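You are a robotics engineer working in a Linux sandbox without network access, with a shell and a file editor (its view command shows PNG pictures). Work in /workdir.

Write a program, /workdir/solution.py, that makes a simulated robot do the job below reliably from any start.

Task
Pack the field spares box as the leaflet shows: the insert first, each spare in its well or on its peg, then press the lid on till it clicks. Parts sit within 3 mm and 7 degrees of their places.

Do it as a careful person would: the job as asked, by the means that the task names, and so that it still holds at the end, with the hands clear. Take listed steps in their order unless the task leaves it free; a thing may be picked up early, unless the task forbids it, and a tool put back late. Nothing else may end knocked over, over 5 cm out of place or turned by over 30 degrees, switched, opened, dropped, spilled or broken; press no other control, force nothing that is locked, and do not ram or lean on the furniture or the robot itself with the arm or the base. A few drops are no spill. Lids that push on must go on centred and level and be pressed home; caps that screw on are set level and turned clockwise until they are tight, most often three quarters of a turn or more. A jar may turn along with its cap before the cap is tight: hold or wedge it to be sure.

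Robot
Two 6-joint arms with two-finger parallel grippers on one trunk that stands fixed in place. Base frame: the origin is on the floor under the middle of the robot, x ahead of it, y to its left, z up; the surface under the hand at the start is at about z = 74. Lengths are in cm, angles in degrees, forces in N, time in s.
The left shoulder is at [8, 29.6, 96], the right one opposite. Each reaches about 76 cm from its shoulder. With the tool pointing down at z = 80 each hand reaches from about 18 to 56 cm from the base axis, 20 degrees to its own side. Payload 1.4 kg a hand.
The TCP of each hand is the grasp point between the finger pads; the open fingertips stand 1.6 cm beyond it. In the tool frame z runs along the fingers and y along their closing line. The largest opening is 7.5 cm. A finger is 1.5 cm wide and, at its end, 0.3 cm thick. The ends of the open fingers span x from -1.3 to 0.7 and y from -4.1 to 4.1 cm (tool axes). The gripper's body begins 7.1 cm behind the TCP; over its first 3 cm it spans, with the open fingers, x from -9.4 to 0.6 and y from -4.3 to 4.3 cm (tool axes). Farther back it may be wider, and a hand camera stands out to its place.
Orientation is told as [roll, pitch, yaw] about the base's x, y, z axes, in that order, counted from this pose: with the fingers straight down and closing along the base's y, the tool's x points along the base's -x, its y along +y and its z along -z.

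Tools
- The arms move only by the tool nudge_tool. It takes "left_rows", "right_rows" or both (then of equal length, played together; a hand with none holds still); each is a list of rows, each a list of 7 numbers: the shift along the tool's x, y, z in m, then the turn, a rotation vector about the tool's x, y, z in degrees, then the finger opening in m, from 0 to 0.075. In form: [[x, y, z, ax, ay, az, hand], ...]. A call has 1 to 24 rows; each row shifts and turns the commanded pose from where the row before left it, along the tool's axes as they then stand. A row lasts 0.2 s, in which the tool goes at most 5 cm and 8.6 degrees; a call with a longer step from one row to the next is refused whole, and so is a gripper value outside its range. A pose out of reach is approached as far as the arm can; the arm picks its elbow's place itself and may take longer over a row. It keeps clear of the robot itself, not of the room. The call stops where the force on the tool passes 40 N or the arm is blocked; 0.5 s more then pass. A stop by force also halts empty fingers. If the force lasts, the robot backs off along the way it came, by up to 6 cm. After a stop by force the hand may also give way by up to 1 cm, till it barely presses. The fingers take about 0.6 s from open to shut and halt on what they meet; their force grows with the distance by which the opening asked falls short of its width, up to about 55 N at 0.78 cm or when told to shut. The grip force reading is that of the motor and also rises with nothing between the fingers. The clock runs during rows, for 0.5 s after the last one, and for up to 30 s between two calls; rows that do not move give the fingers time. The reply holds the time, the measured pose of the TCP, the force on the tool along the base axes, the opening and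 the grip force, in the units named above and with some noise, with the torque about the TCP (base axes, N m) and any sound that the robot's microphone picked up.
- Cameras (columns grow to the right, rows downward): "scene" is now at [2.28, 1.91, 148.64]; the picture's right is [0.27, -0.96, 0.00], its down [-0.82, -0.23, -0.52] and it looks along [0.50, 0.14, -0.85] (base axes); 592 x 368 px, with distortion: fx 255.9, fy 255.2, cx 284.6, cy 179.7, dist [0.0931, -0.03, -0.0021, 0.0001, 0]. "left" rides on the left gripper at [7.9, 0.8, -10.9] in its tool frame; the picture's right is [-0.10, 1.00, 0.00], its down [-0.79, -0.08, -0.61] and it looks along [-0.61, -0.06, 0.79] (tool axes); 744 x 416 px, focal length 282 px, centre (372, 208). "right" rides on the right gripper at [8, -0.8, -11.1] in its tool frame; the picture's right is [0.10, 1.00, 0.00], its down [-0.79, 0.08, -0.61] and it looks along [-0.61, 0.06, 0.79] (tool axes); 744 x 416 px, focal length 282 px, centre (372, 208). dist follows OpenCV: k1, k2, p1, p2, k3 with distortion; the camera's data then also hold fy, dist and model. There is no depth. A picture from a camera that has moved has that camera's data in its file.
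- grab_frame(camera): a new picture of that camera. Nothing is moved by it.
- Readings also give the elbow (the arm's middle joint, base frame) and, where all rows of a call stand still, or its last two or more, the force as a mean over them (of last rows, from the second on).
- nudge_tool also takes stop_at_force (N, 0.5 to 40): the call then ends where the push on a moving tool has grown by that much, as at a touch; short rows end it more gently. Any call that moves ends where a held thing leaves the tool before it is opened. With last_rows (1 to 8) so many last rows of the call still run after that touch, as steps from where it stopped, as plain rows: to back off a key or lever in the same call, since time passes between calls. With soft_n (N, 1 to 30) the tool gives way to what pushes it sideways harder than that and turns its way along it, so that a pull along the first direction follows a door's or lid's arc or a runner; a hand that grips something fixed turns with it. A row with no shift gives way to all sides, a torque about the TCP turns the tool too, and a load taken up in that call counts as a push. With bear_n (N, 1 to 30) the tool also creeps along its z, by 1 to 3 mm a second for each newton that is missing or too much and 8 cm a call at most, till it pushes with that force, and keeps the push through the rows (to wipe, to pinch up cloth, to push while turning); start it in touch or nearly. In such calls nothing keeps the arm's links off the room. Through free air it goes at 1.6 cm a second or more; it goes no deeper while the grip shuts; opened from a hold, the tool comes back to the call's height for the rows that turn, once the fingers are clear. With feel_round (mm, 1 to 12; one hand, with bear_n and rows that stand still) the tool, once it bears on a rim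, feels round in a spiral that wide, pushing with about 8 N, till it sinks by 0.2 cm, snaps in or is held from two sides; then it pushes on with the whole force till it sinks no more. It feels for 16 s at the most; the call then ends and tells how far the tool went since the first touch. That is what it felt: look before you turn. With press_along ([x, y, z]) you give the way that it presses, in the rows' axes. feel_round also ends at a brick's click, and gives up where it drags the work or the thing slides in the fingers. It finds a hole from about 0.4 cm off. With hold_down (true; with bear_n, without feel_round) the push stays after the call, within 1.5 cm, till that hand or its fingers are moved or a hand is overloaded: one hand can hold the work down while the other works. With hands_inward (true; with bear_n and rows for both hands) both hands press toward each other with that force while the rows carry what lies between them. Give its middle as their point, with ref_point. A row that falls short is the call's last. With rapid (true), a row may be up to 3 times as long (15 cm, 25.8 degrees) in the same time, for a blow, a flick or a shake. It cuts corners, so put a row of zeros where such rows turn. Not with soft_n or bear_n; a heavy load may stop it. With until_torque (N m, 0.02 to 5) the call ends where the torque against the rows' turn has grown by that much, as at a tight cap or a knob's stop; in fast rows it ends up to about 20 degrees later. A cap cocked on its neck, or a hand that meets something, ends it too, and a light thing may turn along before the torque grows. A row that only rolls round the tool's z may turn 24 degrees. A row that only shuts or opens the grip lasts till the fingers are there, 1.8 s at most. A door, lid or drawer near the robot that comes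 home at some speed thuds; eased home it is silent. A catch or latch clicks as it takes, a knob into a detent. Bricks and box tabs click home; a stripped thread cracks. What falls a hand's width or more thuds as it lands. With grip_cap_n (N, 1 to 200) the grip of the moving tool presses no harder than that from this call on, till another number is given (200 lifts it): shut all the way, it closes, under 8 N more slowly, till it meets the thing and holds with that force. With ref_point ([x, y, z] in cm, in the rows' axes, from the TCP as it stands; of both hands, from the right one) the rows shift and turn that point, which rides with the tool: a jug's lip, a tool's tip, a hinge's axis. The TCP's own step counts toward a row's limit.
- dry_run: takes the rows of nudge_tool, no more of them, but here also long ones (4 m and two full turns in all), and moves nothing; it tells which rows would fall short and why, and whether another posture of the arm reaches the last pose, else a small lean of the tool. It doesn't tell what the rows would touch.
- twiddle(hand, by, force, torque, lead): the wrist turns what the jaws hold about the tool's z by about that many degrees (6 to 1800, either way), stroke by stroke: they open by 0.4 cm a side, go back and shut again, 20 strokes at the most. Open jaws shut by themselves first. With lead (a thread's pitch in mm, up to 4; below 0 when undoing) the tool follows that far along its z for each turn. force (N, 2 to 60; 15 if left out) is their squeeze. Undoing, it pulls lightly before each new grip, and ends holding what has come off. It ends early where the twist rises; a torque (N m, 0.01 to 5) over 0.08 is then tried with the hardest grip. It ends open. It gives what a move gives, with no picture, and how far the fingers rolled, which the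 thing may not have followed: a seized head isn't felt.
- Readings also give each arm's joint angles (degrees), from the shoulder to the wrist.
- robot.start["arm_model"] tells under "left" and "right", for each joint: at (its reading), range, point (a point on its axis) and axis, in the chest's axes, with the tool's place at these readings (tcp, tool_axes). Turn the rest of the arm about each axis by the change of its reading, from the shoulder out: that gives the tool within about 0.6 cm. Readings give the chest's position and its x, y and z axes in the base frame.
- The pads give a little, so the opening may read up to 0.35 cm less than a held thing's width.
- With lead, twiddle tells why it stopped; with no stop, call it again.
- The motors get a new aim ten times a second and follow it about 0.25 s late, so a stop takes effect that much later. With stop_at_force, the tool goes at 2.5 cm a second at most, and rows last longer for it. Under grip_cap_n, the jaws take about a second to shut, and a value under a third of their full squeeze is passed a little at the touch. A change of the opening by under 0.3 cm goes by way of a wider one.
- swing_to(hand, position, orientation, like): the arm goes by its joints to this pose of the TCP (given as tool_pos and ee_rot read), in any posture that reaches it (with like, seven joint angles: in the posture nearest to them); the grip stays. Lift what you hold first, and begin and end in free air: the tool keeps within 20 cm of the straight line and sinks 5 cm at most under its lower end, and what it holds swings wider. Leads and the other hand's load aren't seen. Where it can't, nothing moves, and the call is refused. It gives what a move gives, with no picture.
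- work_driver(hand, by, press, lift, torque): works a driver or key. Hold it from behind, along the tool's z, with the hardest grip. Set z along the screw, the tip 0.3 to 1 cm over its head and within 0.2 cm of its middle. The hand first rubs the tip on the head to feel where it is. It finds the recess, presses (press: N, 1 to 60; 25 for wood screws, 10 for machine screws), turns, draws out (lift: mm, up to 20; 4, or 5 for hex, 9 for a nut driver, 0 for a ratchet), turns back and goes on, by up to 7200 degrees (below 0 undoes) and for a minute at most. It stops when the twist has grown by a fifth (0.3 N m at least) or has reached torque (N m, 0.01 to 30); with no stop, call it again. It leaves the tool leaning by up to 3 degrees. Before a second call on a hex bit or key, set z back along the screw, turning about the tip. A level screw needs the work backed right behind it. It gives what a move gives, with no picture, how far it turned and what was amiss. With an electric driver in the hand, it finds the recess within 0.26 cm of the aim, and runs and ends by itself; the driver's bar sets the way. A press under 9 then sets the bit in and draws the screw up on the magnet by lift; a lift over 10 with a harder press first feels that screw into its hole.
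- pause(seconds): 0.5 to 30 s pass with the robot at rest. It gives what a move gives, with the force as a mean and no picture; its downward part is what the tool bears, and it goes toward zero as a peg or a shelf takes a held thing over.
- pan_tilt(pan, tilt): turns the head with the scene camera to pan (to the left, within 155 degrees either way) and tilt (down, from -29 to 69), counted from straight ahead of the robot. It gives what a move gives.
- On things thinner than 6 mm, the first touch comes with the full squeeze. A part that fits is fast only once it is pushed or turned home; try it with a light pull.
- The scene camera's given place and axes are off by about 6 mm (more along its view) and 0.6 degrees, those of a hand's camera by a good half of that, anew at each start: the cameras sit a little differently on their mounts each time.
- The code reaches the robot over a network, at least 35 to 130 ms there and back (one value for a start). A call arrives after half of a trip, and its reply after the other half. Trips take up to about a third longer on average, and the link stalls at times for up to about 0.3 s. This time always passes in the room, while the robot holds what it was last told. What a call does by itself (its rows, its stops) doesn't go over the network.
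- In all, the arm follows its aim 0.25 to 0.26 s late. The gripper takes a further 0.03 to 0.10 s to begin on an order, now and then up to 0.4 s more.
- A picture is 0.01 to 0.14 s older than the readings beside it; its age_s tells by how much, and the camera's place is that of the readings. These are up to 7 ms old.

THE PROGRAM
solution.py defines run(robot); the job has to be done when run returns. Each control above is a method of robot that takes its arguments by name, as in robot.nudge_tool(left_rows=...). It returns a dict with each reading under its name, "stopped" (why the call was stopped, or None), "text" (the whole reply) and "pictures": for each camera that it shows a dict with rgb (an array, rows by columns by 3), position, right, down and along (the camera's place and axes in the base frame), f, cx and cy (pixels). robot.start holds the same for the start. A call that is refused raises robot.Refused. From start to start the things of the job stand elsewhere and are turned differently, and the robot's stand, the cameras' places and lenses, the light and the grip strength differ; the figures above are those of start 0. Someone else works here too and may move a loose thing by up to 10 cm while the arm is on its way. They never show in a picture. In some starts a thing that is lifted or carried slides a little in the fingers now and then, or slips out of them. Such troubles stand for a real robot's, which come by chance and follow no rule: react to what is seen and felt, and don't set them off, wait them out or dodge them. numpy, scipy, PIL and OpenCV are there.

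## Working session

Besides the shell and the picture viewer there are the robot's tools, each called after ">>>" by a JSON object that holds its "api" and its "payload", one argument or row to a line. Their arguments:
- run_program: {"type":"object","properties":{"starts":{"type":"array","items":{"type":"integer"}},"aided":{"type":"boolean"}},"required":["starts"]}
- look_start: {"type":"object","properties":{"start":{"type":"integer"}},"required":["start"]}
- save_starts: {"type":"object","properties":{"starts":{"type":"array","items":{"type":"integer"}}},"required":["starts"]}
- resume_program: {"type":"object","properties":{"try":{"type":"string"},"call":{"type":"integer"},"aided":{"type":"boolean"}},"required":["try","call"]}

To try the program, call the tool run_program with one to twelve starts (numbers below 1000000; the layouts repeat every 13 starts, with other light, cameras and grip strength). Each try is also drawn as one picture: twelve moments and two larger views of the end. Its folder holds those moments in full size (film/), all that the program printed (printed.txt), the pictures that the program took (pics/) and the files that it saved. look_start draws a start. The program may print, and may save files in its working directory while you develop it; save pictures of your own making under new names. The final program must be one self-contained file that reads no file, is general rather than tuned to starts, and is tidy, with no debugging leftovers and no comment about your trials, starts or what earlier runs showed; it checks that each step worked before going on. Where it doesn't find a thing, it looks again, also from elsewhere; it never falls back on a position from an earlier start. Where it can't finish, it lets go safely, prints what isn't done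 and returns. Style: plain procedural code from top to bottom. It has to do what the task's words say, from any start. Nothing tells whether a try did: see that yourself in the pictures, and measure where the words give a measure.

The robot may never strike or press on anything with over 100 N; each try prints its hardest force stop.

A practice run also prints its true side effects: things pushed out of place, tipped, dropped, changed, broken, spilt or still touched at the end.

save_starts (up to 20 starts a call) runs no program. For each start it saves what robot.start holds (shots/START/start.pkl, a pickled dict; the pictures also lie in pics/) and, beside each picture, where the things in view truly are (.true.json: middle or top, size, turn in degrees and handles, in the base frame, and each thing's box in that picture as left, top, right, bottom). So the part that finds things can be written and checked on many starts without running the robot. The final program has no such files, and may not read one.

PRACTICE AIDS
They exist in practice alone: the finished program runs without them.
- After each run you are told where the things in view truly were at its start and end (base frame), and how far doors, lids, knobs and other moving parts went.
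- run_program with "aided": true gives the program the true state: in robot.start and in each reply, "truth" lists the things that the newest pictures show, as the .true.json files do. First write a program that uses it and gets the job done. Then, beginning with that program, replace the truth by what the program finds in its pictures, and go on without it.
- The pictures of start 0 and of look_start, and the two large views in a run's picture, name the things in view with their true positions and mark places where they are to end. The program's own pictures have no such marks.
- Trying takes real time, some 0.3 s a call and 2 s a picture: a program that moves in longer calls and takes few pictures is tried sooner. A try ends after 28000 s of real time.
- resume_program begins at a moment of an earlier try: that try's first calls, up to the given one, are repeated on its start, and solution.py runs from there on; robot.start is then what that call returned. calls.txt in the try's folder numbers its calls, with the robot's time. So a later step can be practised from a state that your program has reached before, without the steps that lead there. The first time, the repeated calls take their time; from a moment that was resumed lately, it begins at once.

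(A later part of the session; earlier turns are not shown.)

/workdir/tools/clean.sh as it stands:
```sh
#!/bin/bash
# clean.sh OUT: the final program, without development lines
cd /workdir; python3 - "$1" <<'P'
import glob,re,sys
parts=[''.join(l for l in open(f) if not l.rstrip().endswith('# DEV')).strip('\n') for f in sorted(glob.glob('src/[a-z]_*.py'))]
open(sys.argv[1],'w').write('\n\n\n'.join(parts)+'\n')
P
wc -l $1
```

```bash
cd /workdir && sed -n 366,735p /tmp/clean.py
```

```text
ARM_SPREAD = np.r_[1, 1, 1, 3, 3, 4, [0.3] * 4, [0.05] * 6]
ARM_USUAL = np.r_[[0.0] * 6, 0.2, 0.3, 0.35, 0.5, 0.18, 0.07, 0.05, 0.07, 0.13, 0.1]
WOBBLE = np.diag(np.r_[[0.04] * 3, np.radians([0.12] * 3)] ** 2)
STATES = 200
FRAMES, ARMS, STATE = {}, {}, {}


def doubt(across, up, tilt, yaw, axes=np.eye(4)):
    """The covariance of a pose, from its standard deviations in the given axes."""
    factor = adjoint(axes) * np.r_[across, across, up, np.radians([tilt, tilt, yaw])]
    return factor @ factor.T


def room_axes(pose):
    """The room's axes at a pose's origin, as seen from that pose."""
    return inverse(pose) @ shift(*pose[:3, 3])


def set_frame(name, parent, pose, cov, **more):
    """Places a frame anew, forgetting what was known of it."""
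    if name not in FRAMES:
        first = 2 * len(ARM_SPREAD) + 6 * len(FRAMES)
        FRAMES[name] = dict(states=slice(first, first + 6))
    FRAMES[name].update(more, parent=parent, pose=pose)
    own = FRAMES[name]['states']
    STATE['cov'][own] = STATE['cov'][:, own] = 0
    STATE['cov'][own, own] = cov


def is_lost(name):
    """Whether a frame's place is unknown, or that of one it hangs on."""
    return name is not None and (name not in FRAMES or FRAMES[name].get('lost') or is_lost(FRAMES[name]['parent']))


def loosen(name, cov):
    own = FRAMES[name]['states']
    STATE['cov'][own, own] += cov


def rehang(name, parent):
    """Hangs a frame on another parent without moving it or losing what is known."""
    pose, slope = between(parent, name)
    change = np.eye(STATES)
    change[FRAMES[name]['states']] = slope
    STATE['cov'] = change @ STATE['cov'] @ change.T
    FRAMES[name].update(parent=parent, pose=pose)


def joint_errors(hand, joints, lag):
    """How each of an arm's states adds to its joint angles."""
    tool, axes, points = arm_chain(hand, joints)
    weight_at = carry(tool, np.array([2.0, 0, -11]))
    lever = np.einsum('ij,ij->i', axes, np.cross(weight_at - points, [0, 0, -1])) / [1, 40, 25, 10, 10, 1]
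    return np.c_[np.eye(6), np.diag(lever)[:, 1:5], -np.diag(np.r_[np.clip(lag[0] / 0.3, -1, 1), lag[1:]])]


def note_joints(hand, joints):
    """Takes in a reading. The part of the arm's error that follows no rule fades as it moves or is led anew."""
    arm, own = ARMS[hand], FRAMES[hand]['states']
    lag = arm['command'] - joints
    kept = np.exp(-np.linalg.norm(joints - arm['joints']) / 25 - np.linalg.norm(lag - arm['lag']) / 12)
    STATE['cov'][own] *= kept
    STATE['cov'][:, own] *= kept
    loosen(hand, WOBBLE * (1 - kept ** 2))
    FRAMES[hand]['pose'] = as_pose(kept * as_step(FRAMES[hand]['pose']))
    arm.update(joints=joints, lag=lag, effect=joint_errors(hand, joints, lag), chain=None)


def locate(name):
    """A frame's pose in the room, and its twist for a change of each state."""
    if name is None:
        return np.eye(4), np.zeros((6, STATES))
    frame = FRAMES[name]
    pose, slope = locate(frame['parent'])
    if name in ARMS:
        arm = ARMS[name]
        if arm['chain'] is None:
            tool, axes, points = arm_chain(name, arm['joints'] + arm['effect'] @ arm['errors'])
            arm['chain'] = tool, np.radians(np.c_[np.cross(points, axes), axes].T) @ arm['effect']
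        slope[:, arm['states']] = adjoint(pose) @ arm['chain'][1]
        pose = pose @ arm['chain'][0]
    pose = pose @ frame['pose']
    slope[:, frame['states']] = adjoint(pose)
    return pose, slope


def where(name):
    return locate(name)[0]


def between(first, second):
    """The second frame as seen from the first, and its step for a change of each state."""
    (pose_a, slope_a), (pose_b, slope_b) = locate(first), locate(second)
    return inverse(pose_a) @ pose_b, adjoint(inverse(pose_b)) @ (slope_b - slope_a)


def learn(slope, information, pull):
    """Kalman update by a measurement of one relative pose, given in information form."""
    cov = STATE['cov']
    gain = cov @ slope.T @ np.linalg.inv(information @ slope @ cov @ slope.T + np.eye(6))
    change = gain @ pull
    cov = cov - gain @ information @ slope @ cov
    STATE['cov'] = (cov + cov.T) / 2
    for frame in FRAMES.values():
        frame['pose'] = frame['pose'] @ as_pose(change[frame['states']])
    for arm in ARMS.values():
        arm.update(errors=arm['errors'] + change[arm['states']], chain=None)


def read_tool(reply, hand):
    pose = shift(*reply[hand + '_tool_pos'])
    pose[:3, :3] = Rotation.from_euler('xyz', reply[hand + '_ee_rot'], degrees=True).as_matrix()
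    return pose @ DOWN


def read_joints(reply, hand):
    """The joint angles that agree best with the coarse reading of them and with the reading of the tool's pose."""
    joints, pose = np.delete(reply[hand + '_joint angles'], 2), read_tool(reply, hand)
    tool, axes, points = arm_chain(hand, joints)
    weights = 1 / np.r_[[0.012] * 3, np.radians([0.04] * 3)]
    slope = np.radians(np.c_[np.cross(axes, tool[:3, 3] - points), axes]) * weights
    miss = np.r_[pose[:3, 3] - tool[:3, 3], as_step(pose @ inverse(tool))[3:]] * weights
    return joints + np.linalg.solve(slope @ slope.T + np.eye(6) / 0.035 ** 2, slope @ miss)


def read_camera(picture):
    pose = shift(*picture['position'])
    pose[:3, :3] = Rotation.from_matrix(np.transpose([picture['right'], picture['down'], picture['along']])).as_matrix()
    return pose


def begin_estimate(start):
    FRAMES.clear()
    STATE.update(cov=np.zeros((STATES, STATES)), random=np.random.default_rng(0))
    for k, hand in enumerate(SIDE):
        tool = read_tool(start, hand)
        joints, own = read_joints(start, hand), slice(k * len(ARM_SPREAD), (k + 1) * len(ARM_SPREAD))
        mount = inverse(tool) @ read_camera(start['pictures'][hand])
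        ARMS[hand] = dict(states=own, errors=ARM_USUAL.copy(), joints=joints, command=joints, lag=0)
        STATE['cov'][own, own] = np.diag(ARM_SPREAD ** 2)
        set_frame(hand + ' foot', None, np.eye(4), doubt(0.5, 0.5, 0.4, 0.2, shift(6, 30 * SIDE[hand], 96)))
        set_frame(hand, hand + ' foot', np.eye(4), WOBBLE, model=gripper_model(start[hand + '_grip_width']))
        set_frame(hand + ' camera', hand, mount, doubt(0.25, 0.6, 0.35, 0.35))
        note_joints(hand, joints)


# ---------------------------------------------------------------- fitting models to a picture

GAMMA = 2.3


def colour_maps(image):
    """For each colour, how well every pixel has it (0 to 1). Glare bleaches green and blue, and turns orange yellow."""
    hue, saturation, value = cv2.split(cv2.cvtColor(np.clip(image / 255, 0, 1), cv2.COLOR_RGB2HSV))
    maps = [np.zeros_like(hue)]
    for middle, half, dullest, richest, darkest, brightest in COLOURS:
        outside = [(np.abs((hue - middle + 180) % 360 - 180) - half) / (0.6 * half),
                   (dullest - saturation) / (0.3 * dullest + 0.05), (saturation - richest) / 0.15,
                   (darkest - value) / 0.15, (value - brightest) / 0.2]
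        maps.append(np.clip(1 - np.max(outside, axis=0), 0, 1))
    glare = 0.6 * ((value > 0.75) & (saturation < 0.2))
    for colour in (GREEN, BLUE):
        maps[colour] = np.maximum(maps[colour], glare)
    maps[ORANGE] = np.maximum(maps[ORANGE], 0.7 * ((value > 0.92) & (hue < 62) & (saturation > 0.08)))
    return [colour_map.astype(np.float32) for colour_map in maps]


def prepare(camera, picture):
    """Undistorts a picture and maps its edges (as doubled angles, at three blurs) and its colours."""
    lens = np.array([[picture['f'], 0, picture['cx'] - 0.5],
                     [0, picture.get('fy', picture['f']), picture['cy'] - 0.5], [0, 0, 1]])
    rgb = np.asarray(picture['rgb'], np.float32)
    if 'dist' in picture:
        distortion = np.array(picture['dist'], float)
        maps = cv2.initUndistortRectifyMap(lens, distortion, None, lens, rgb.shape[1::-1], cv2.CV_32F)
        rgb = cv2.remap(rgb, *maps, cv2.INTER_CUBIC, borderMode=cv2.BORDER_REPLICATE)
    image = cv2.GaussianBlur(rgb, (0, 0), 0.6)
    dx, dy = cv2.Scharr(image, -1, 1, 0) / 32, cv2.Scharr(image, -1, 0, 1) / 32
    xx, yy, xy = (dx * dx).sum(2), (dy * dy).sum(2), (dx * dy).sum(2)
    faint = np.hypot(1.5 * np.sqrt(np.median(xx + yy)), 0.04 * image.mean(2)).astype(np.float32)
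    edges = np.dstack([xx - yy, 2 * xy]) / (xx + yy + faint ** 2 + 0.1)[..., None]
    return dict(camera=camera + ' camera', image=image, faint=faint, focal=np.diag(lens)[:2], centre=lens[:2, 2],
                edges=[edges] + [cv2.GaussianBlur(edges, (0, 0), blur) for blur in (1.2, 2.5)],
                colours=colour_maps(image), light=cv2.GaussianBlur((rgb.clip(0) / 255) ** GAMMA, (0, 0), 0.6))


def project(shot, points):
    return points[..., :2] / np.maximum(points[..., 2:], 0.1) * shot['focal'] + shot['centre']


def sample(image, pixels, method=cv2.INTER_LINEAR):
    """Values at an array (rows by columns by 2) of pixel positions; zero outside the picture."""
    return cv2.remap(image, pixels.astype(np.float32), None, method)


def in_picture(shot, points, border=3):
    pixels = project(shot, points)
    last = np.array(shot['image'].shape[1::-1]) - 1
    return (points[..., 2] > 2) & (pixels > border).all(-1) & (pixels < last - border).all(-1)


def blocked(model, eye, points, grow):
    """Which points lie in or behind a model's solids, seen from eye (all in the model's axes)."""
    rays = points - eye
    nearest = np.clip(rays @ (model['middle'] - eye) / (rays * rays).sum(1), 0, 1)
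    near = np.linalg.norm(eye + nearest[:, None] * rays - model['middle'], axis=1) < model['radius'] + 0.3
    result = np.zeros(len(points), bool)
    if near.any():
        normals, offsets = model['planes'][..., :3], model['planes'][..., 3] - grow
        approach = np.tensordot(rays[near], normals, (1, 2)) + 1e-9
        meets = -(normals @ eye + offsets) / approach
        enters = np.where(approach < 0, meets, 0).max(2)
        result[near] = (enters < np.where(approach > 0, meets, 1).min(2).clip(max=1)).any(1)
    return result


def scenery(shot, without=()):
    """The models that may hide something, each with its pose in the camera's axes."""
    back = inverse(where(shot['camera']))
    return [(frame['model'], back @ where(name)) for name, frame in FRAMES.items()
            if 'model' in frame and name not in without and not is_lost(name)]


def crease_points(creases, eye):
    """Where creases show from the eye, and which do. Close up, a rounded one is sharp only as an outline."""
    first, second, sight = creases[:, 6:9], creases[:, 9:], eye - creases[:, :3]
    facing_first, facing_second = (first * sight).sum(1, keepdims=True), (second * sight).sum(1, keepdims=True)
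    radius = np.linalg.norm(first, axis=1, keepdims=True)
    outward = unit(np.abs(facing_second) * first + np.abs(facing_first) * second)
    sharp = (facing_first * facing_second <= 0)[:, 0] | (radius[:, 0] < 0.003 * np.linalg.norm(sight, axis=1))
    return creases[:, :3] - first - second + radius * outward, sharp


def shown_points(shot, model, pose, others, most):
    """A model's edge points and colour spots that show at this pose, and how many edge points could."""
    eye, skin = inverse(pose)[:3, 3], model['skin']
    sight = unit(eye - skin[:, :3])
    facing = (sight * skin[:, 3:6]).sum(1)
    limb = skin[:, 7] * (np.abs(facing) < 0.087 * np.linalg.norm(sight[:, :2], axis=1)) > 0
    places, sharp = crease_points(model['creases'], eye)
    edges = np.r_[np.c_[model['creases'][:, :6], places][sharp],
                  np.c_[skin[limb, :3], unit(np.cross(skin[limb, 3:6], sight[limb])), skin[limb, :3]]]
    spots = skin[(facing > 0.35) & (skin[:, 6] != ANY)]
    edges, spots = edges[::len(edges) // (2 * most) + 1], spots[::len(spots) // (most // 4) + 1]
    points = np.r_[edges[:, :3], spots[:, :3]]
    bare = ~blocked(model, eye, points, -0.01)
    seen = carry(pose, points)
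    shown = bare & in_picture(shot, seen)
    for other, other_pose in others:
        if shown.any():
            camera = inverse(other_pose)
            shown[shown] = ~blocked(other, camera[:3, 3], carry(camera, seen[shown]), 0.1)
    return edges[shown[:len(edges)]], spots[shown[len(edges):]], bare[:len(edges)].sum()


def outlook(shot, group, pose, others=(), most=400):
    """What a group of models, each with its pose in the group, shows at this pose (camera axes)."""
    placed = [(model, pose @ inside) for model, inside in group]
    points, directions, spots, colours, could = [], [], [], [], 0
    for k, (model, inside) in enumerate(group):
        edge, spot, bare = shown_points(shot, *placed[k], [*others, *placed[:k], *placed[k + 1:]], most)
        points.append(carry(inside, edge[:, 6:]))
        directions.append(edge[:, 3:6] @ inside[:3, :3].T)
        spots.append(carry(inside, spot[:, :3]))
        colours.append(spot[:, 6].astype(int))
        could += bare
    points, directions = np.vstack(points), np.vstack(directions)
    pixels = project(shot, carry(pose, points))
    du, dv = unit(project(shot, carry(pose, points + 0.01 * directions)) - pixels).T
    return dict(points=points, pixels=pixels, normals=np.c_[dv, -du], doubled=np.c_[dv * dv - du * du, -2 * du * dv],
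                spots=np.vstack(spots), colours=np.concatenate(colours), share=len(points) / max(1, could))


def pixel_slopes(shot, pose, points, normals):
    """How far each edge point moves across its edge, in pixels, for a small step of the model."""
    seen = carry(pose, points)
    across = normals * shot['focal'] / seen[:, 2:]
    push = np.c_[across, -(across * seen[:, :2]).sum(1) / seen[:, 2]] @ pose[:3, :3]
    return np.c_[push, np.cross(points, push)]


def edge_scores(shot, view, pose, steps, blur):
    """How well the model's edges lie on the picture's after each of these steps."""
    keep = slice(None, None, len(view['points']) // 100 + 1)
    points = view['points'][keep]
    moved = points + steps[:, None, :3] + np.cross(steps[:, None, 3:], points)
    return (sample(shot['edges'][blur], project(shot, carry(pose, moved))) * view['doubled'][keep]).sum(2).mean(1)


def colour_scores(shot, view, pose, shifts):
    """How well the picture has the model's colours after each of these shifts."""
    total, weight = np.zeros(len(shifts)), 1e-9
    for colour in set(view['colours']):
        spots = view['spots'][view['colours'] == colour]
        pixels = project(shot, carry(pose, spots[::len(spots) // 16 + 1] + shifts[:, None]))
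        worth = min(len(spots), 6) * (2 if colour < PALE else 1)
        total += worth * sample(shot['colours'][colour], pixels).mean(1)
        weight += worth
    return total / weight


def rough_step(shot, view, pose, cov):
    """The likeliest of many random steps of the model, narrowed down from coarse to fine."""
    slopes = pixel_slopes(shot, pose, view['points'], view['normals'])
    stiffness = slopes.T @ slopes / len(slopes)
    vagueness = np.sqrt(np.trace(stiffness @ cov))
    best, unlikely = np.zeros(6), np.linalg.inv(cov)
    for blur, width, count in ((2, np.inf, 5000), (2, 5, 1000), (1, 2, 500)):
        if vagueness > (6 if width == np.inf else width / 2):
            narrowed = np.linalg.inv(unlikely + stiffness / width ** 2)
            steps = np.r_[[best], best + STATE['random'].normal(size=(count, 6)) @ np.linalg.cholesky(narrowed).T]
            scores = edge_scores(shot, view, pose, steps, blur) - 0.003 * ((steps @ unlikely) * steps).sum(1)
            best = steps[scores.argmax()]
    return best


def nearest_edges(shot, view, reach):
    """For each edge point, how far along its normal the picture's edge lies, and whether there is one.
    It is sought in linear light, where blur does not shift it toward the dark side."""
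    offsets = np.arange(-reach - 1, reach + 1.01, 0.5)
    normals = view['normals']
    line = view['pixels'][:, None] + offsets[:, None] * normals[:, None]
    along = normals[:, None, ::-1] * [1, -1]
    profile = sum(sample(shot['light'], line + k * along, cv2.INTER_CUBIC) for k in (-0.8, 0, 0.8)) / 3
    profile *= 255 / GAMMA * profile.mean(1, keepdims=True).clip(0.002) ** (1 / GAMMA - 1)
    faint = sample(shot['faint'], line).mean(1, keepdims=True) + 0.3
    strength = np.linalg.norm(profile[:, 2:] - profile[:, :-2], axis=2) / faint
    before, here, after = strength[:, :-2], strength[:, 1:-1], strength[:, 2:]
    aligned = (sample(shot['edges'][0], line[:, 2:-2]) * view['doubled'][:, None]).sum(2)
    merit = (here >= before) & (here > after) & (aligned > 0.2)
    merit = merit * np.minimum(here, 4) * np.exp(-2 * (offsets[2:-2] / reach) ** 2)
    pick = np.arange(len(merit)), merit.argmax(1)
    between_samples = (before - after)[pick] / np.minimum((before - 2 * here + after)[pick], -1e-6) / 4
    return offsets[2:-2][pick[1]] + between_samples.clip(-0.5, 0.5), merit[pick] > 0


def fit(shot, group, pose, cov, others):
    """Fits a group of models to the picture, from a pose (camera axes) known to within cov.
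    Gives None if too little of it shows."""
    cov = cov + np.eye(6) * 1e-9
    view = outlook(shot, group, pose, others)
    if len(view['points']) < 12:
        return None
    step = rough_step(shot, view, pose, cov)
    for reach in (4, 2.5, 1.5):
        now = pose @ as_pose(step)
        view = outlook(shot, group, now, others)
        if len(view['points']) < 12:
            return None
        gaps, found = nearest_edges(shot, view, reach)
        slopes = pixel_slopes(shot, now, view['points'], view['normals'])
        wanted = gaps + slopes @ step
        distinct = len(np.unique(view['pixels'] // 4, axis=0))
        worth = min(distinct, 40) / len(gaps) / 0.4 ** 2
        for _ in range(4):
            weights = worth * found / (1 + ((wanted - slopes @ step) / (0.3 * reach)) ** 2)
            information, pull = slopes.T @ (weights[:, None] * slopes), slopes.T @ (weights * wanted)
            step = np.linalg.solve(cov @ information + np.eye(6), cov @ pull)
    misses = wanted - slopes @ step
    return dict(view, pose=pose @ as_pose(step), information=information, pull=pull, distinct=distinct,
                surprise=step @ np.linalg.solve(cov, step), edge_match=np.mean(found / (1 + (misses / 0.8) ** 4)),
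                colour_match=colour_scores(shot, view, now, np.zeros((1, 3)))[0])


# ---------------------------------------------------------------- keeping track of things

PAD = np.array([0.1, 0.0, 1.3])
SLIDE = np.diag(np.r_[0.35, 0.02, 0.6, np.radians([1, 7, 3])] ** 2)
```

```bash
cd /workdir && sed -n 736,990p /tmp/clean.py
```

```text
def things():
    """The things whose places are known, the large ones first and the trays last."""
    names = [name for name, frame in FRAMES.items() if 'kind' in frame and not is_lost(name)]
    return sorted(names, key=lambda name: (name.endswith('tray'), -FRAMES[name]['model']['radius']))


def held_by(hand):
    return [name for name in things() if FRAMES[name]['parent'] == hand]


def slack(name):
    """The covariance of how a thing may have shifted: in the fingers, in its seat or on the table."""
    frame = FRAMES[name]
    if frame['parent'] in ARMS:
        at_pads = adjoint(inverse(frame['pose']) @ shift(*PAD))
        return at_pads @ SLIDE @ at_pads.T
    if frame['parent'] is None:
        return doubt(0.5, 0.02, 0.1, 4, room_axes(frame['pose']))
    return doubt(0.12, 0.05, 0.3, 0.5) if name in LARGE else doubt(0.1, 0.25, 7, 10)


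def fit_frames(shot, names, extra=0):
    """Fits these frames' models as one rigid group, from where they are believed to be."""
    pose, slope = between(shot['camera'], names[0])
    group = [(FRAMES[name]['model'], between(names[0], name)[0]) for name in names]
    result = fit(shot, group, pose, slope @ STATE['cov'] @ slope.T + extra, scenery(shot, names))
    return result and dict(result, slope=slope)


def shows(result, name):
    """Whether enough of a thing is in the picture to judge by."""
    least = 20 if FRAMES[name]['parent'] in ARMS else 45
    return result is not None and (result['share'] > 0.4 or result['distinct'] >= least)


def colours_agree(result, name):
    """Steel in the fingers or on its peg mirrors the box, so its colour does not count there."""
    mirrors = FRAMES[name]['kind'] in ON_PEG and FRAMES[name]['parent'] is not None
    return mirrors or result['colour_match'] > 0.3 or len(result['spots']) < 6


def credit(result, name):
    """How well a fit's edges match; nothing if it is too far from what was expected or has the wrong colours."""
    if not shows(result, name) or result['surprise'] > (12 if FRAMES[name]['parent'] in ARMS else 25):
        return 0
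    return result['edge_match'] * (colours_agree(result, name) or result['edge_match'] > 0.7)


def follow(shot, name):
    """Finds a thing again, in its place or clearly shifted from it, and learns from it.
    Gives 'seen', or 'missing' if it should have shown plainly, else 'hidden'."""
    result = fit_frames(shot, [name])
    if not shows(result, name):
        return 'hidden'
    plain, match = result['share'] > 0.65 or result['distinct'] > 100, credit(result, name)
    if match < 0.7 and (name in LARGE or result['pose'][2, 3] < 35) and (plain or result['distinct'] >= 20):
        shifted = fit_frames(shot, [name], slack(name))
        if credit(shifted, name) > max(0.5 if plain else 0.65, (match + 0.2) * (match > 0.4)):
            result, match = shifted, credit(shifted, name)
            loosen(name, slack(name))
    if match <= 0.4:
        return 'missing' if plain else 'hidden'
    trust = 0.02 if name.endswith('tray') else 1
    learn(result['slope'], trust * result['information'], trust * result['pull'])
    return 'seen'


def find_fingers(shot, hand):
    """Learns from the empty fingers how the camera sits on the hand."""
    result = fit_frames(shot, [hand])
    if result and result['edge_match'] > 0.5 and result['surprise'] < 40:
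        learn(result['slope'], result['information'] / 4, result['pull'] / 4)


def find_bearings(shot):
    """While a camera's aim is still vague, sets it roughly by all that it shows."""
    names = [name for name in things() if FRAMES[name]['parent'] not in ARMS]
    if names:
        slope = between(shot['camera'], names[0])[1][3:]
        if np.trace(slope @ STATE['cov'] @ slope.T) > np.radians(2.5) ** 2:
            result = fit_frames(shot, names)
            if not result or result['edge_match'] < 0.35 or result['distinct'] < 100:
                return False
            learn(result['slope'], result['information'] / 50, result['pull'] / 50)
    return True


def digest(camera, picture):
    """Updates the estimate by a picture; the shot that comes back tells what was seen in it."""
    shot = dict(prepare(camera, picture), status={})
    if camera not in ARMS:
        set_frame(shot['camera'], None, read_camera(picture), doubt(0.4, 0.9, 0.5, 0.5))
    elif not held_by(camera):
        find_fingers(shot, camera)
    shot['aimed'] = find_bearings(shot)
    if shot['aimed']:
        for name in things():
            shot['status'][name] = follow(shot, name)
    return shot


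def listen(reply):
    STATE['clicked'] |= any(sound in reply['text'].lower() for sound in ('click', 'snap'))


def look(robot, camera):
    reply = robot.grab_frame(camera=camera)
    listen(reply)
    return digest(camera, reply['pictures'][camera])


# ---------------------------------------------------------------- searching a picture for things

LARGE = ['insert', 'lid', 'box', 'lid tray', 'picking tray']
SPARES = ['pot', 'oil', 'reel', 'primer', 'filter 1', 'filter 2', 'nut 1', 'nut 2', 'sprocket']
BENCH = (48, 5), (24, 60)
LEAST_RATING = {'picking tray': 0.6, 'box': 0.9, 'nut': 1.15}


def kind_of(name):
    return name.rstrip(' 12')


def grid(centre, half, step):
    """Points a step apart on a level rectangle."""
    xs, ys = (c + step * np.arange(-round(h / step), round(h / step) + 1) for c, h in zip(centre, half))
    return np.dstack(np.meshgrid(xs, ys)).reshape(-1, 2)


def covers(name, point, margin=0.0):
    """Whether a point lies over a known thing's footprint."""
    if name not in things():
        return False
    inside = carry(inverse(where(name)), np.r_[point[:2], TABLE])
    return (np.abs(inside[:2]) < FRAMES[name]['model']['size'][:2] / 2 + margin).all()


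def ground(kind, point):
    """The height at which a thing of this kind would stand there."""
    if kind == 'box' or kind.endswith('tray'):
        return TABLE
    if kind not in LARGE and covers('insert', point):
        return where('insert')[2, 3] + INSERT['top']
    on_tray = covers('lid tray', point) or covers('picking tray', point)
    return TABLE + TRAY_FLOOR * (on_tray or (kind in LARGE and 'lid tray' not in things()))


def rests(kind, step, lying):
    """The poses in which a thing may rest on the origin, about a step apart at its rim."""
    model, pose = MODELS[kind], np.eye(4)
    if lying:
        pose = shift(z=model['size'][0] / 2) @ turn('y', 90) @ turn('z', 90) @ shift(*-model['middle'])
    whole = 360 if lying else model['symmetry']
    count = int(np.radians(whole) * model['radius'] / step / 1.5) + 1
    return [turn('z', whole * k / count) @ pose for k in range(count)]


def guesses(shot, kind, area, lying):
    """Poses within an area (centre and half sizes) where the picture has a thing's colours and outline, best first."""
    model, camera = MODELS[kind], where(shot['camera'])
    tile, blur, farthest = (10, 2, 150) if kind in LARGE else (5, 1, 48)
    found, jitter = [], np.array([0.5, 0.5, 0, 0, 0, 0.75 / model['radius']])
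    for spot in grid(*area, tile):
        spot = np.r_[spot, ground(kind, spot)]
        seen = inverse(camera) @ shift(*spot)
        if not in_picture(shot, seen[:3, 3], -20) or seen[2, 3] > farthest:
            continue
        step = 2 * blur * seen[2, 3] / shot['focal'][0]
        steps = np.pad(grid((0, 0), (tile / 2, tile / 2), step), ((0, 0), (0, 4)))
        for rest in rests(kind, step, lying):
            view = outlook(shot, [(model, rest)], seen, most=100)
            colours = colour_scores(shot, view, seen, steps[:, :3])
            if view['share'] < 0.5 or colours.max() < 0.25:
                break
            likely = np.nonzero(colours > colours.max() - 0.35)[0]
            scores = edge_scores(shot, view, seen, steps[likely], blur) + 0.15 * colours[likely]
            if scores.max() > 0.25:
                best = np.repeat(likely[np.argsort(-scores)[:6]], 30)
                finer = steps[best] + STATE['random'].uniform(-step, step, (len(best), 6)) * jitter
                scores = edge_scores(shot, view, seen, finer, blur - 1) + 0.15 * colours[best]
                found.append((scores.max(), shift(*spot) @ as_pose(finer[scores.argmax()]) @ rest, spot[2]))
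    for _, pose, level in sorted(found, key=lambda entry: -entry[0]):
        ray = pose[:3, 3] - camera[:3, 3]
        yield shift(*ray / ray[2] * (ground(kind, pose[:3, 3]) - level)) @ pose


def is_free(kind, pose):
    """Whether no known thing is where this one would be."""
    middle = carry(pose, MODELS[kind]['middle'])
    for name in things():
        other = FRAMES[name]['model']
        if name in LARGE:
            packing = name != 'lid' and kind not in LARGE and FRAMES['insert']['parent'] == 'box'
            taken = name.endswith('tray') == kind.endswith('tray') and covers(name, middle, 0.5) and not packing
        else:
            gap = np.linalg.norm(carry(where(name), other['middle']) - middle)
            taken = kind not in LARGE and gap < 0.45 * (other['size'][0] + MODELS[kind]['size'][0])
        if taken:
            return False
    return True


def rating(result):
    return result['edge_match'] + result['colour_match'] / 2 if result else 0


def candidates(shot, kind, area, lying):
    """A few different guesses at a thing, each fitted to the picture and rated."""
    model, camera, tried, rated = MODELS[kind], inverse(where(shot['camera'])), [], []
    for pose in guesses(shot, kind, area, lying):
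        if len(tried) == 6:
            break
        apart = [as_step(inverse(other) @ pose) for other in tried]
        if is_free(kind, pose) and all(np.linalg.norm(step[:3]) > 0.3 * model['radius']
                                       or (kind != 'nut' and np.linalg.norm(step[3:]) > 1) for step in apart):
            tried.append(pose)
            spread_of_guess = (0.6, 0.2, 0.3, 3) if kind in LARGE else (0.15, 0.1, 5 * lying, 8)
            cov = doubt(*spread_of_guess, room_axes(pose))
            result = fit(shot, [(model, np.eye(4))], camera @ pose, cov, scenery(shot))
            if result and result['share'] > (0.75 if lying else 0.5):
                rated.append(dict(result, kind=kind, guess=pose, rating=rating(result)))
    return rated


def take_up(shot, name, candidate):
    """Enters a thing that has been found into the estimate."""
    kind, pose = candidate['kind'], candidate['guess']
    set_frame(name, None, pose, doubt(3, 0.04, 0.1 if lean(pose) < 45 else 5, 15, room_axes(pose)),
              model=MODELS[kind], kind=kind, lost=False)
    learn(between(shot['camera'], name)[1], candidate['information'], candidate['pull'])
    shot['status'][name] = 'seen'


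def search(shot, names, area=BENCH, lying=False, leniency=0.0):
    """Searches a picture for those of these things that are lost and takes up the ones it is sure of."""
    lost = [name for name in names if is_lost(name)]
    kinds = sorted(set(map(kind_of, lost))) if shot['aimed'] else []
    rated = [candidate for kind in kinds for candidate in candidates(shot, kind, area, lying)]
    for candidate in sorted(rated, key=lambda candidate: -candidate['rating']):
        kind = candidate['kind']
        wanted = [name for name in lost if kind_of(name) == kind and is_lost(name)]
        sure = candidate['rating'] > LEAST_RATING.get(kind, 1.0) - leniency
        if wanted and sure and is_free(kind, candidate['guess']):
            take_up(shot, wanted[0], candidate)


# ---------------------------------------------------------------- moving the soft arms
# A joint sticks until its command leads it by some degrees, so every command
# leads by what that joint last needed in that direction, plus its give under a load.

LEAD = np.array([[-0.7, -1.7, -1.4, -1.4, -1.25, -1.1], [0.7, 1.5, 0.7, 1.5, 1.25, 1.1]])
STIFFNESS = np.radians([8000, 8000, 8000, 1000, 1000, 1000])
JITTER_SHARE = np.array([0, 0.5, 1, 0.5, 0, 0])
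HOLDING_URGE = np.array([0.55, 0.3, 0.3, 0.3, 0.4, 0.4])
SMALLEST_MOVE = np.array([0.04, 0.08, 0.06, 0.1, 0.1, 0.1])
```

```bash
cd /workdir && sed -n '134,$p' src/h_plan.py
```

```text
        costs = posture_costs(hand, place['pose'] @ grips, place)
        if kind == 'nut' and spare != RELEASE:
            costs += (((yaws + 30) % 60 - 30) / 15) ** 2
        for k in np.argsort(costs):
            if costs[k] + 0.2 < best[0]:
                cost = costs[k] + crowding_cost(hand, place['pose'] @ grips[k], openings, place)
                best = min(best, (cost, grips[k]), key=lambda option: option[0])
        place['known'][key] = best
    return place['known'][key]


def leaning_cost(tilt, fine):
    """Fine work wants an upright tool."""
    return (max(tilt, -2 * tilt) / 18) ** 2 if fine else (tilt / 45) ** 2


def plan_move(source, target, fine, failed=(), limit=np.inf):
    """The best hand and grip to carry a thing from one site to another, at a cost below the limit.
    Ways that have failed cost more."""
    best = dict(cost=np.inf)
    for style, tilt, hand, spare in itertools.product(GRIPS[source['kind']], TILTS, SIDE, (2.2, 1.0)):
        cost = style[3] + leaning_cost(tilt, fine) + 3 * failed.count((hand, tilt)) + (spare < 2)
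        ends = [(source, hand, style, tilt, spare), (target, hand, style, tilt, RELEASE)]
        for end in ends[::-1] if fine else ends:
            cost += best_approach(*end)[0] if cost < limit else 0
        if cost < limit:
            (_, pick), (_, place), limit = best_approach(*ends[0]), best_approach(*ends[1]), cost
            best = dict(cost=cost, hand=hand, tilt=tilt, style=style, pick=pick,
                        width=style[1], opening=min(OPEN, style[1] + spare),
                        source=source['pose'], target=target['pose'] @ place @ inverse(pick))
    return best


def free_sites(name, lying=False):
    """Free places on the table in front of the robot where a thing could be put down, the roomiest first."""
    kind, placed = FRAMES[name]['kind'], all_but(name)
    model, found = MODELS[kind], []
    outline = np.c_[model['creases'][:, :3], np.zeros(len(model['creases']))]
    turns = range(0, 360, 45) if lying or name in LARGE else [0]
    for spot, yaw in itertools.product(grid((38, 0), (10, 20), 5), turns):
        pose = shift(*spot, TABLE) @ turn('z', yaw) @ rests(kind, 9, lying)[0]
        if is_free(kind, pose) and not any(covers(other, spot, 2) for other in LARGE if other != name):
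            gap = clearance(outline, [pose], solids_near(pose[:3, 3], placed)[:-1])
            if gap > 2 and yaw < (model['symmetry'] or 360) + 360 * lying:
                found.append((min(gap, 7) - np.linalg.norm(spot - [39, 0]) / 8, pose))
    return [site(kind, pose, placed) for _, pose in sorted(found, key=lambda entry: -entry[0])[:24]]


def plan_by_way_of_table(name, source, target, failed, limit):
    """The first leg of a way that puts the thing down in between to take it anew, with the cost of all legs."""
    best = dict(cost=np.inf)
    for count, stop in enumerate(free_sites(name)):
        first = plan_move(source, stop, False, failed, limit - 3)
        if first['cost'] < np.inf:
            cost = first['cost'] + 3 + plan_move(stop, target, True, (), limit - 3 - first['cost'])['cost']
            if cost < limit:
                best, limit = dict(first, cost=cost), cost
        if count > limit:
            break
    return best


def plan_turning_over(name, source, failed):
    """A move that lays a fallen spare down where it can be stood up."""
    upright = free_sites(name)[:6]
    for stop in free_sites(name, lying=True):
        first = plan_move(source, stop, False, failed)
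        if first['cost'] < np.inf and min(plan_move(stop, last, False)['cost'] for last in upright) < 12:
            return first
    return dict(cost=np.inf)


def seat_of(name):
    """The frame that a thing belongs in, its foot's pose when let go there, and how deep it is then in."""
    if name == 'insert':
        return 'box', shift(z=INSERT['foot']), BOX['height'] - INSERT['foot']
    if name == 'lid':
        return 'box', shift(z=BOX['height'] - LID['plug']), LID['plug']
    kind, x, y, _ = SEATS[SPARES.index(name)]
    if kind in ON_PEG:
        return 'insert', shift(x, y, INSERT['top']), INSERT['peg'] - INSERT['top']
    foot = INSERT['well'] + DROP.get(kind, 0)
    return 'insert', shift(x, y, foot), INSERT['top'] - foot


def is_packed(name):
    """Whether a thing is in its seat; a spare must also stand upright on the floor of it."""
    parent, seat, _ = seat_of(name)
    if is_lost(name) or FRAMES[name]['parent'] != parent:
        return False
    pose = FRAMES[name]['pose']
    return name in LARGE or (lean(pose) < 5.5 and pose[2, 3] + DROP.get(name, 0) < seat[2, 3] + 0.3)


def packing_cost(insert_pose):
    """How awkward it will be to reach all the seats of an insert at this pose."""
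    placed, total = [(MODELS['box'], where('box')), (MODELS['insert'], insert_pose)], 0
    for name in SPARES:
        seat = site(kind_of(name), insert_pose @ seat_of(name)[1], placed)
        best = 40
        for tilt, hand in itertools.product(TILTS, SIDE):
            if leaning_cost(tilt, True) < best:
                cost, _ = best_approach(seat, hand, GRIPS[seat['kind']][0], tilt, RELEASE)
                best = min(best, leaning_cost(tilt, True) + cost)
        placed.append((MODELS[seat['kind']], seat['pose']))
        total += best
    return total


def plan_next(name, failed):
    """The next move that brings a thing toward its seat. Its goal is given in the frame it will rest in."""
    kind, (parent, seat, _) = FRAMES[name]['kind'], seat_of(name)
    source, ways = site(kind, where(name), all_but(name)), []
    for yaw in (0, 180) if name == 'insert' else [0]:
        target = site(kind, where(parent) @ seat @ turn('z', yaw), all_but(name))
        later = packing_cost(target['pose']) if name == 'insert' else 0
        direct = plan_move(source, target, True, failed)
        ways.append((direct['cost'] + later, direct, parent))
        if direct['cost'] > 8:
            detour = plan_by_way_of_table(name, source, target, failed, direct['cost'])
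            ways.append((detour['cost'] + later, detour, None))
    cost, plan, parent = min(ways, key=lambda way: way[0])
    if cost == np.inf and lean(source['pose']) > 45:
        plan, parent = plan_turning_over(name, source, failed), None
    if plan['cost'] == np.inf:
        raise Setback('no hand can get at it')
    return dict(plan, parent=parent, goal=inverse(where(parent)) @ plan['target'])


def plan_putting_aside(name, plan):
    """The plan for a thing that is already in the hand, changed so that it ends on a free place."""
    kind, ways = FRAMES[name]['kind'], []
    stops = free_sites(name)[:10] + free_sites(name, lying=True)[:10 * (plan['tilt'] == 90)]
    back = site(kind, plan['source'], all_but(name))
    for rank, stop in enumerate([back] + stops if name in LARGE and is_free(kind, back['pose']) else stops + [back]):
        cost, place = best_approach(stop, plan['hand'], plan['style'], plan['tilt'], RELEASE)
        if cost < np.inf:
            ways.append((cost + rank / 2, stop['pose'] @ place @ inverse(plan['pick'])))
    return dict(plan, parent=None, goal=min(ways, key=lambda way: way[0])[1] if ways else plan['source'])
```

```bash
cd /workdir && tools/clean.sh solution.py && rm -rf /tmp/src_034 && cp -r src /tmp/src_034 && cp solution.py /tmp/solution_034.py && python3 -m py_compile solution.py && grep -nE 'DEV|truth|say\(|note\(|checkpoint|open\(|pickle' solution.py; awk 'length>120 {print FNR}' solution.py; python3 -m pyflakes solution.py 2>&1 | head -5; md5sum solution.py
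```

```text
1991 solution.py
python3.13: No module named pyflakes
d7458adf3eab0080860022052b85b219  solution.py
```

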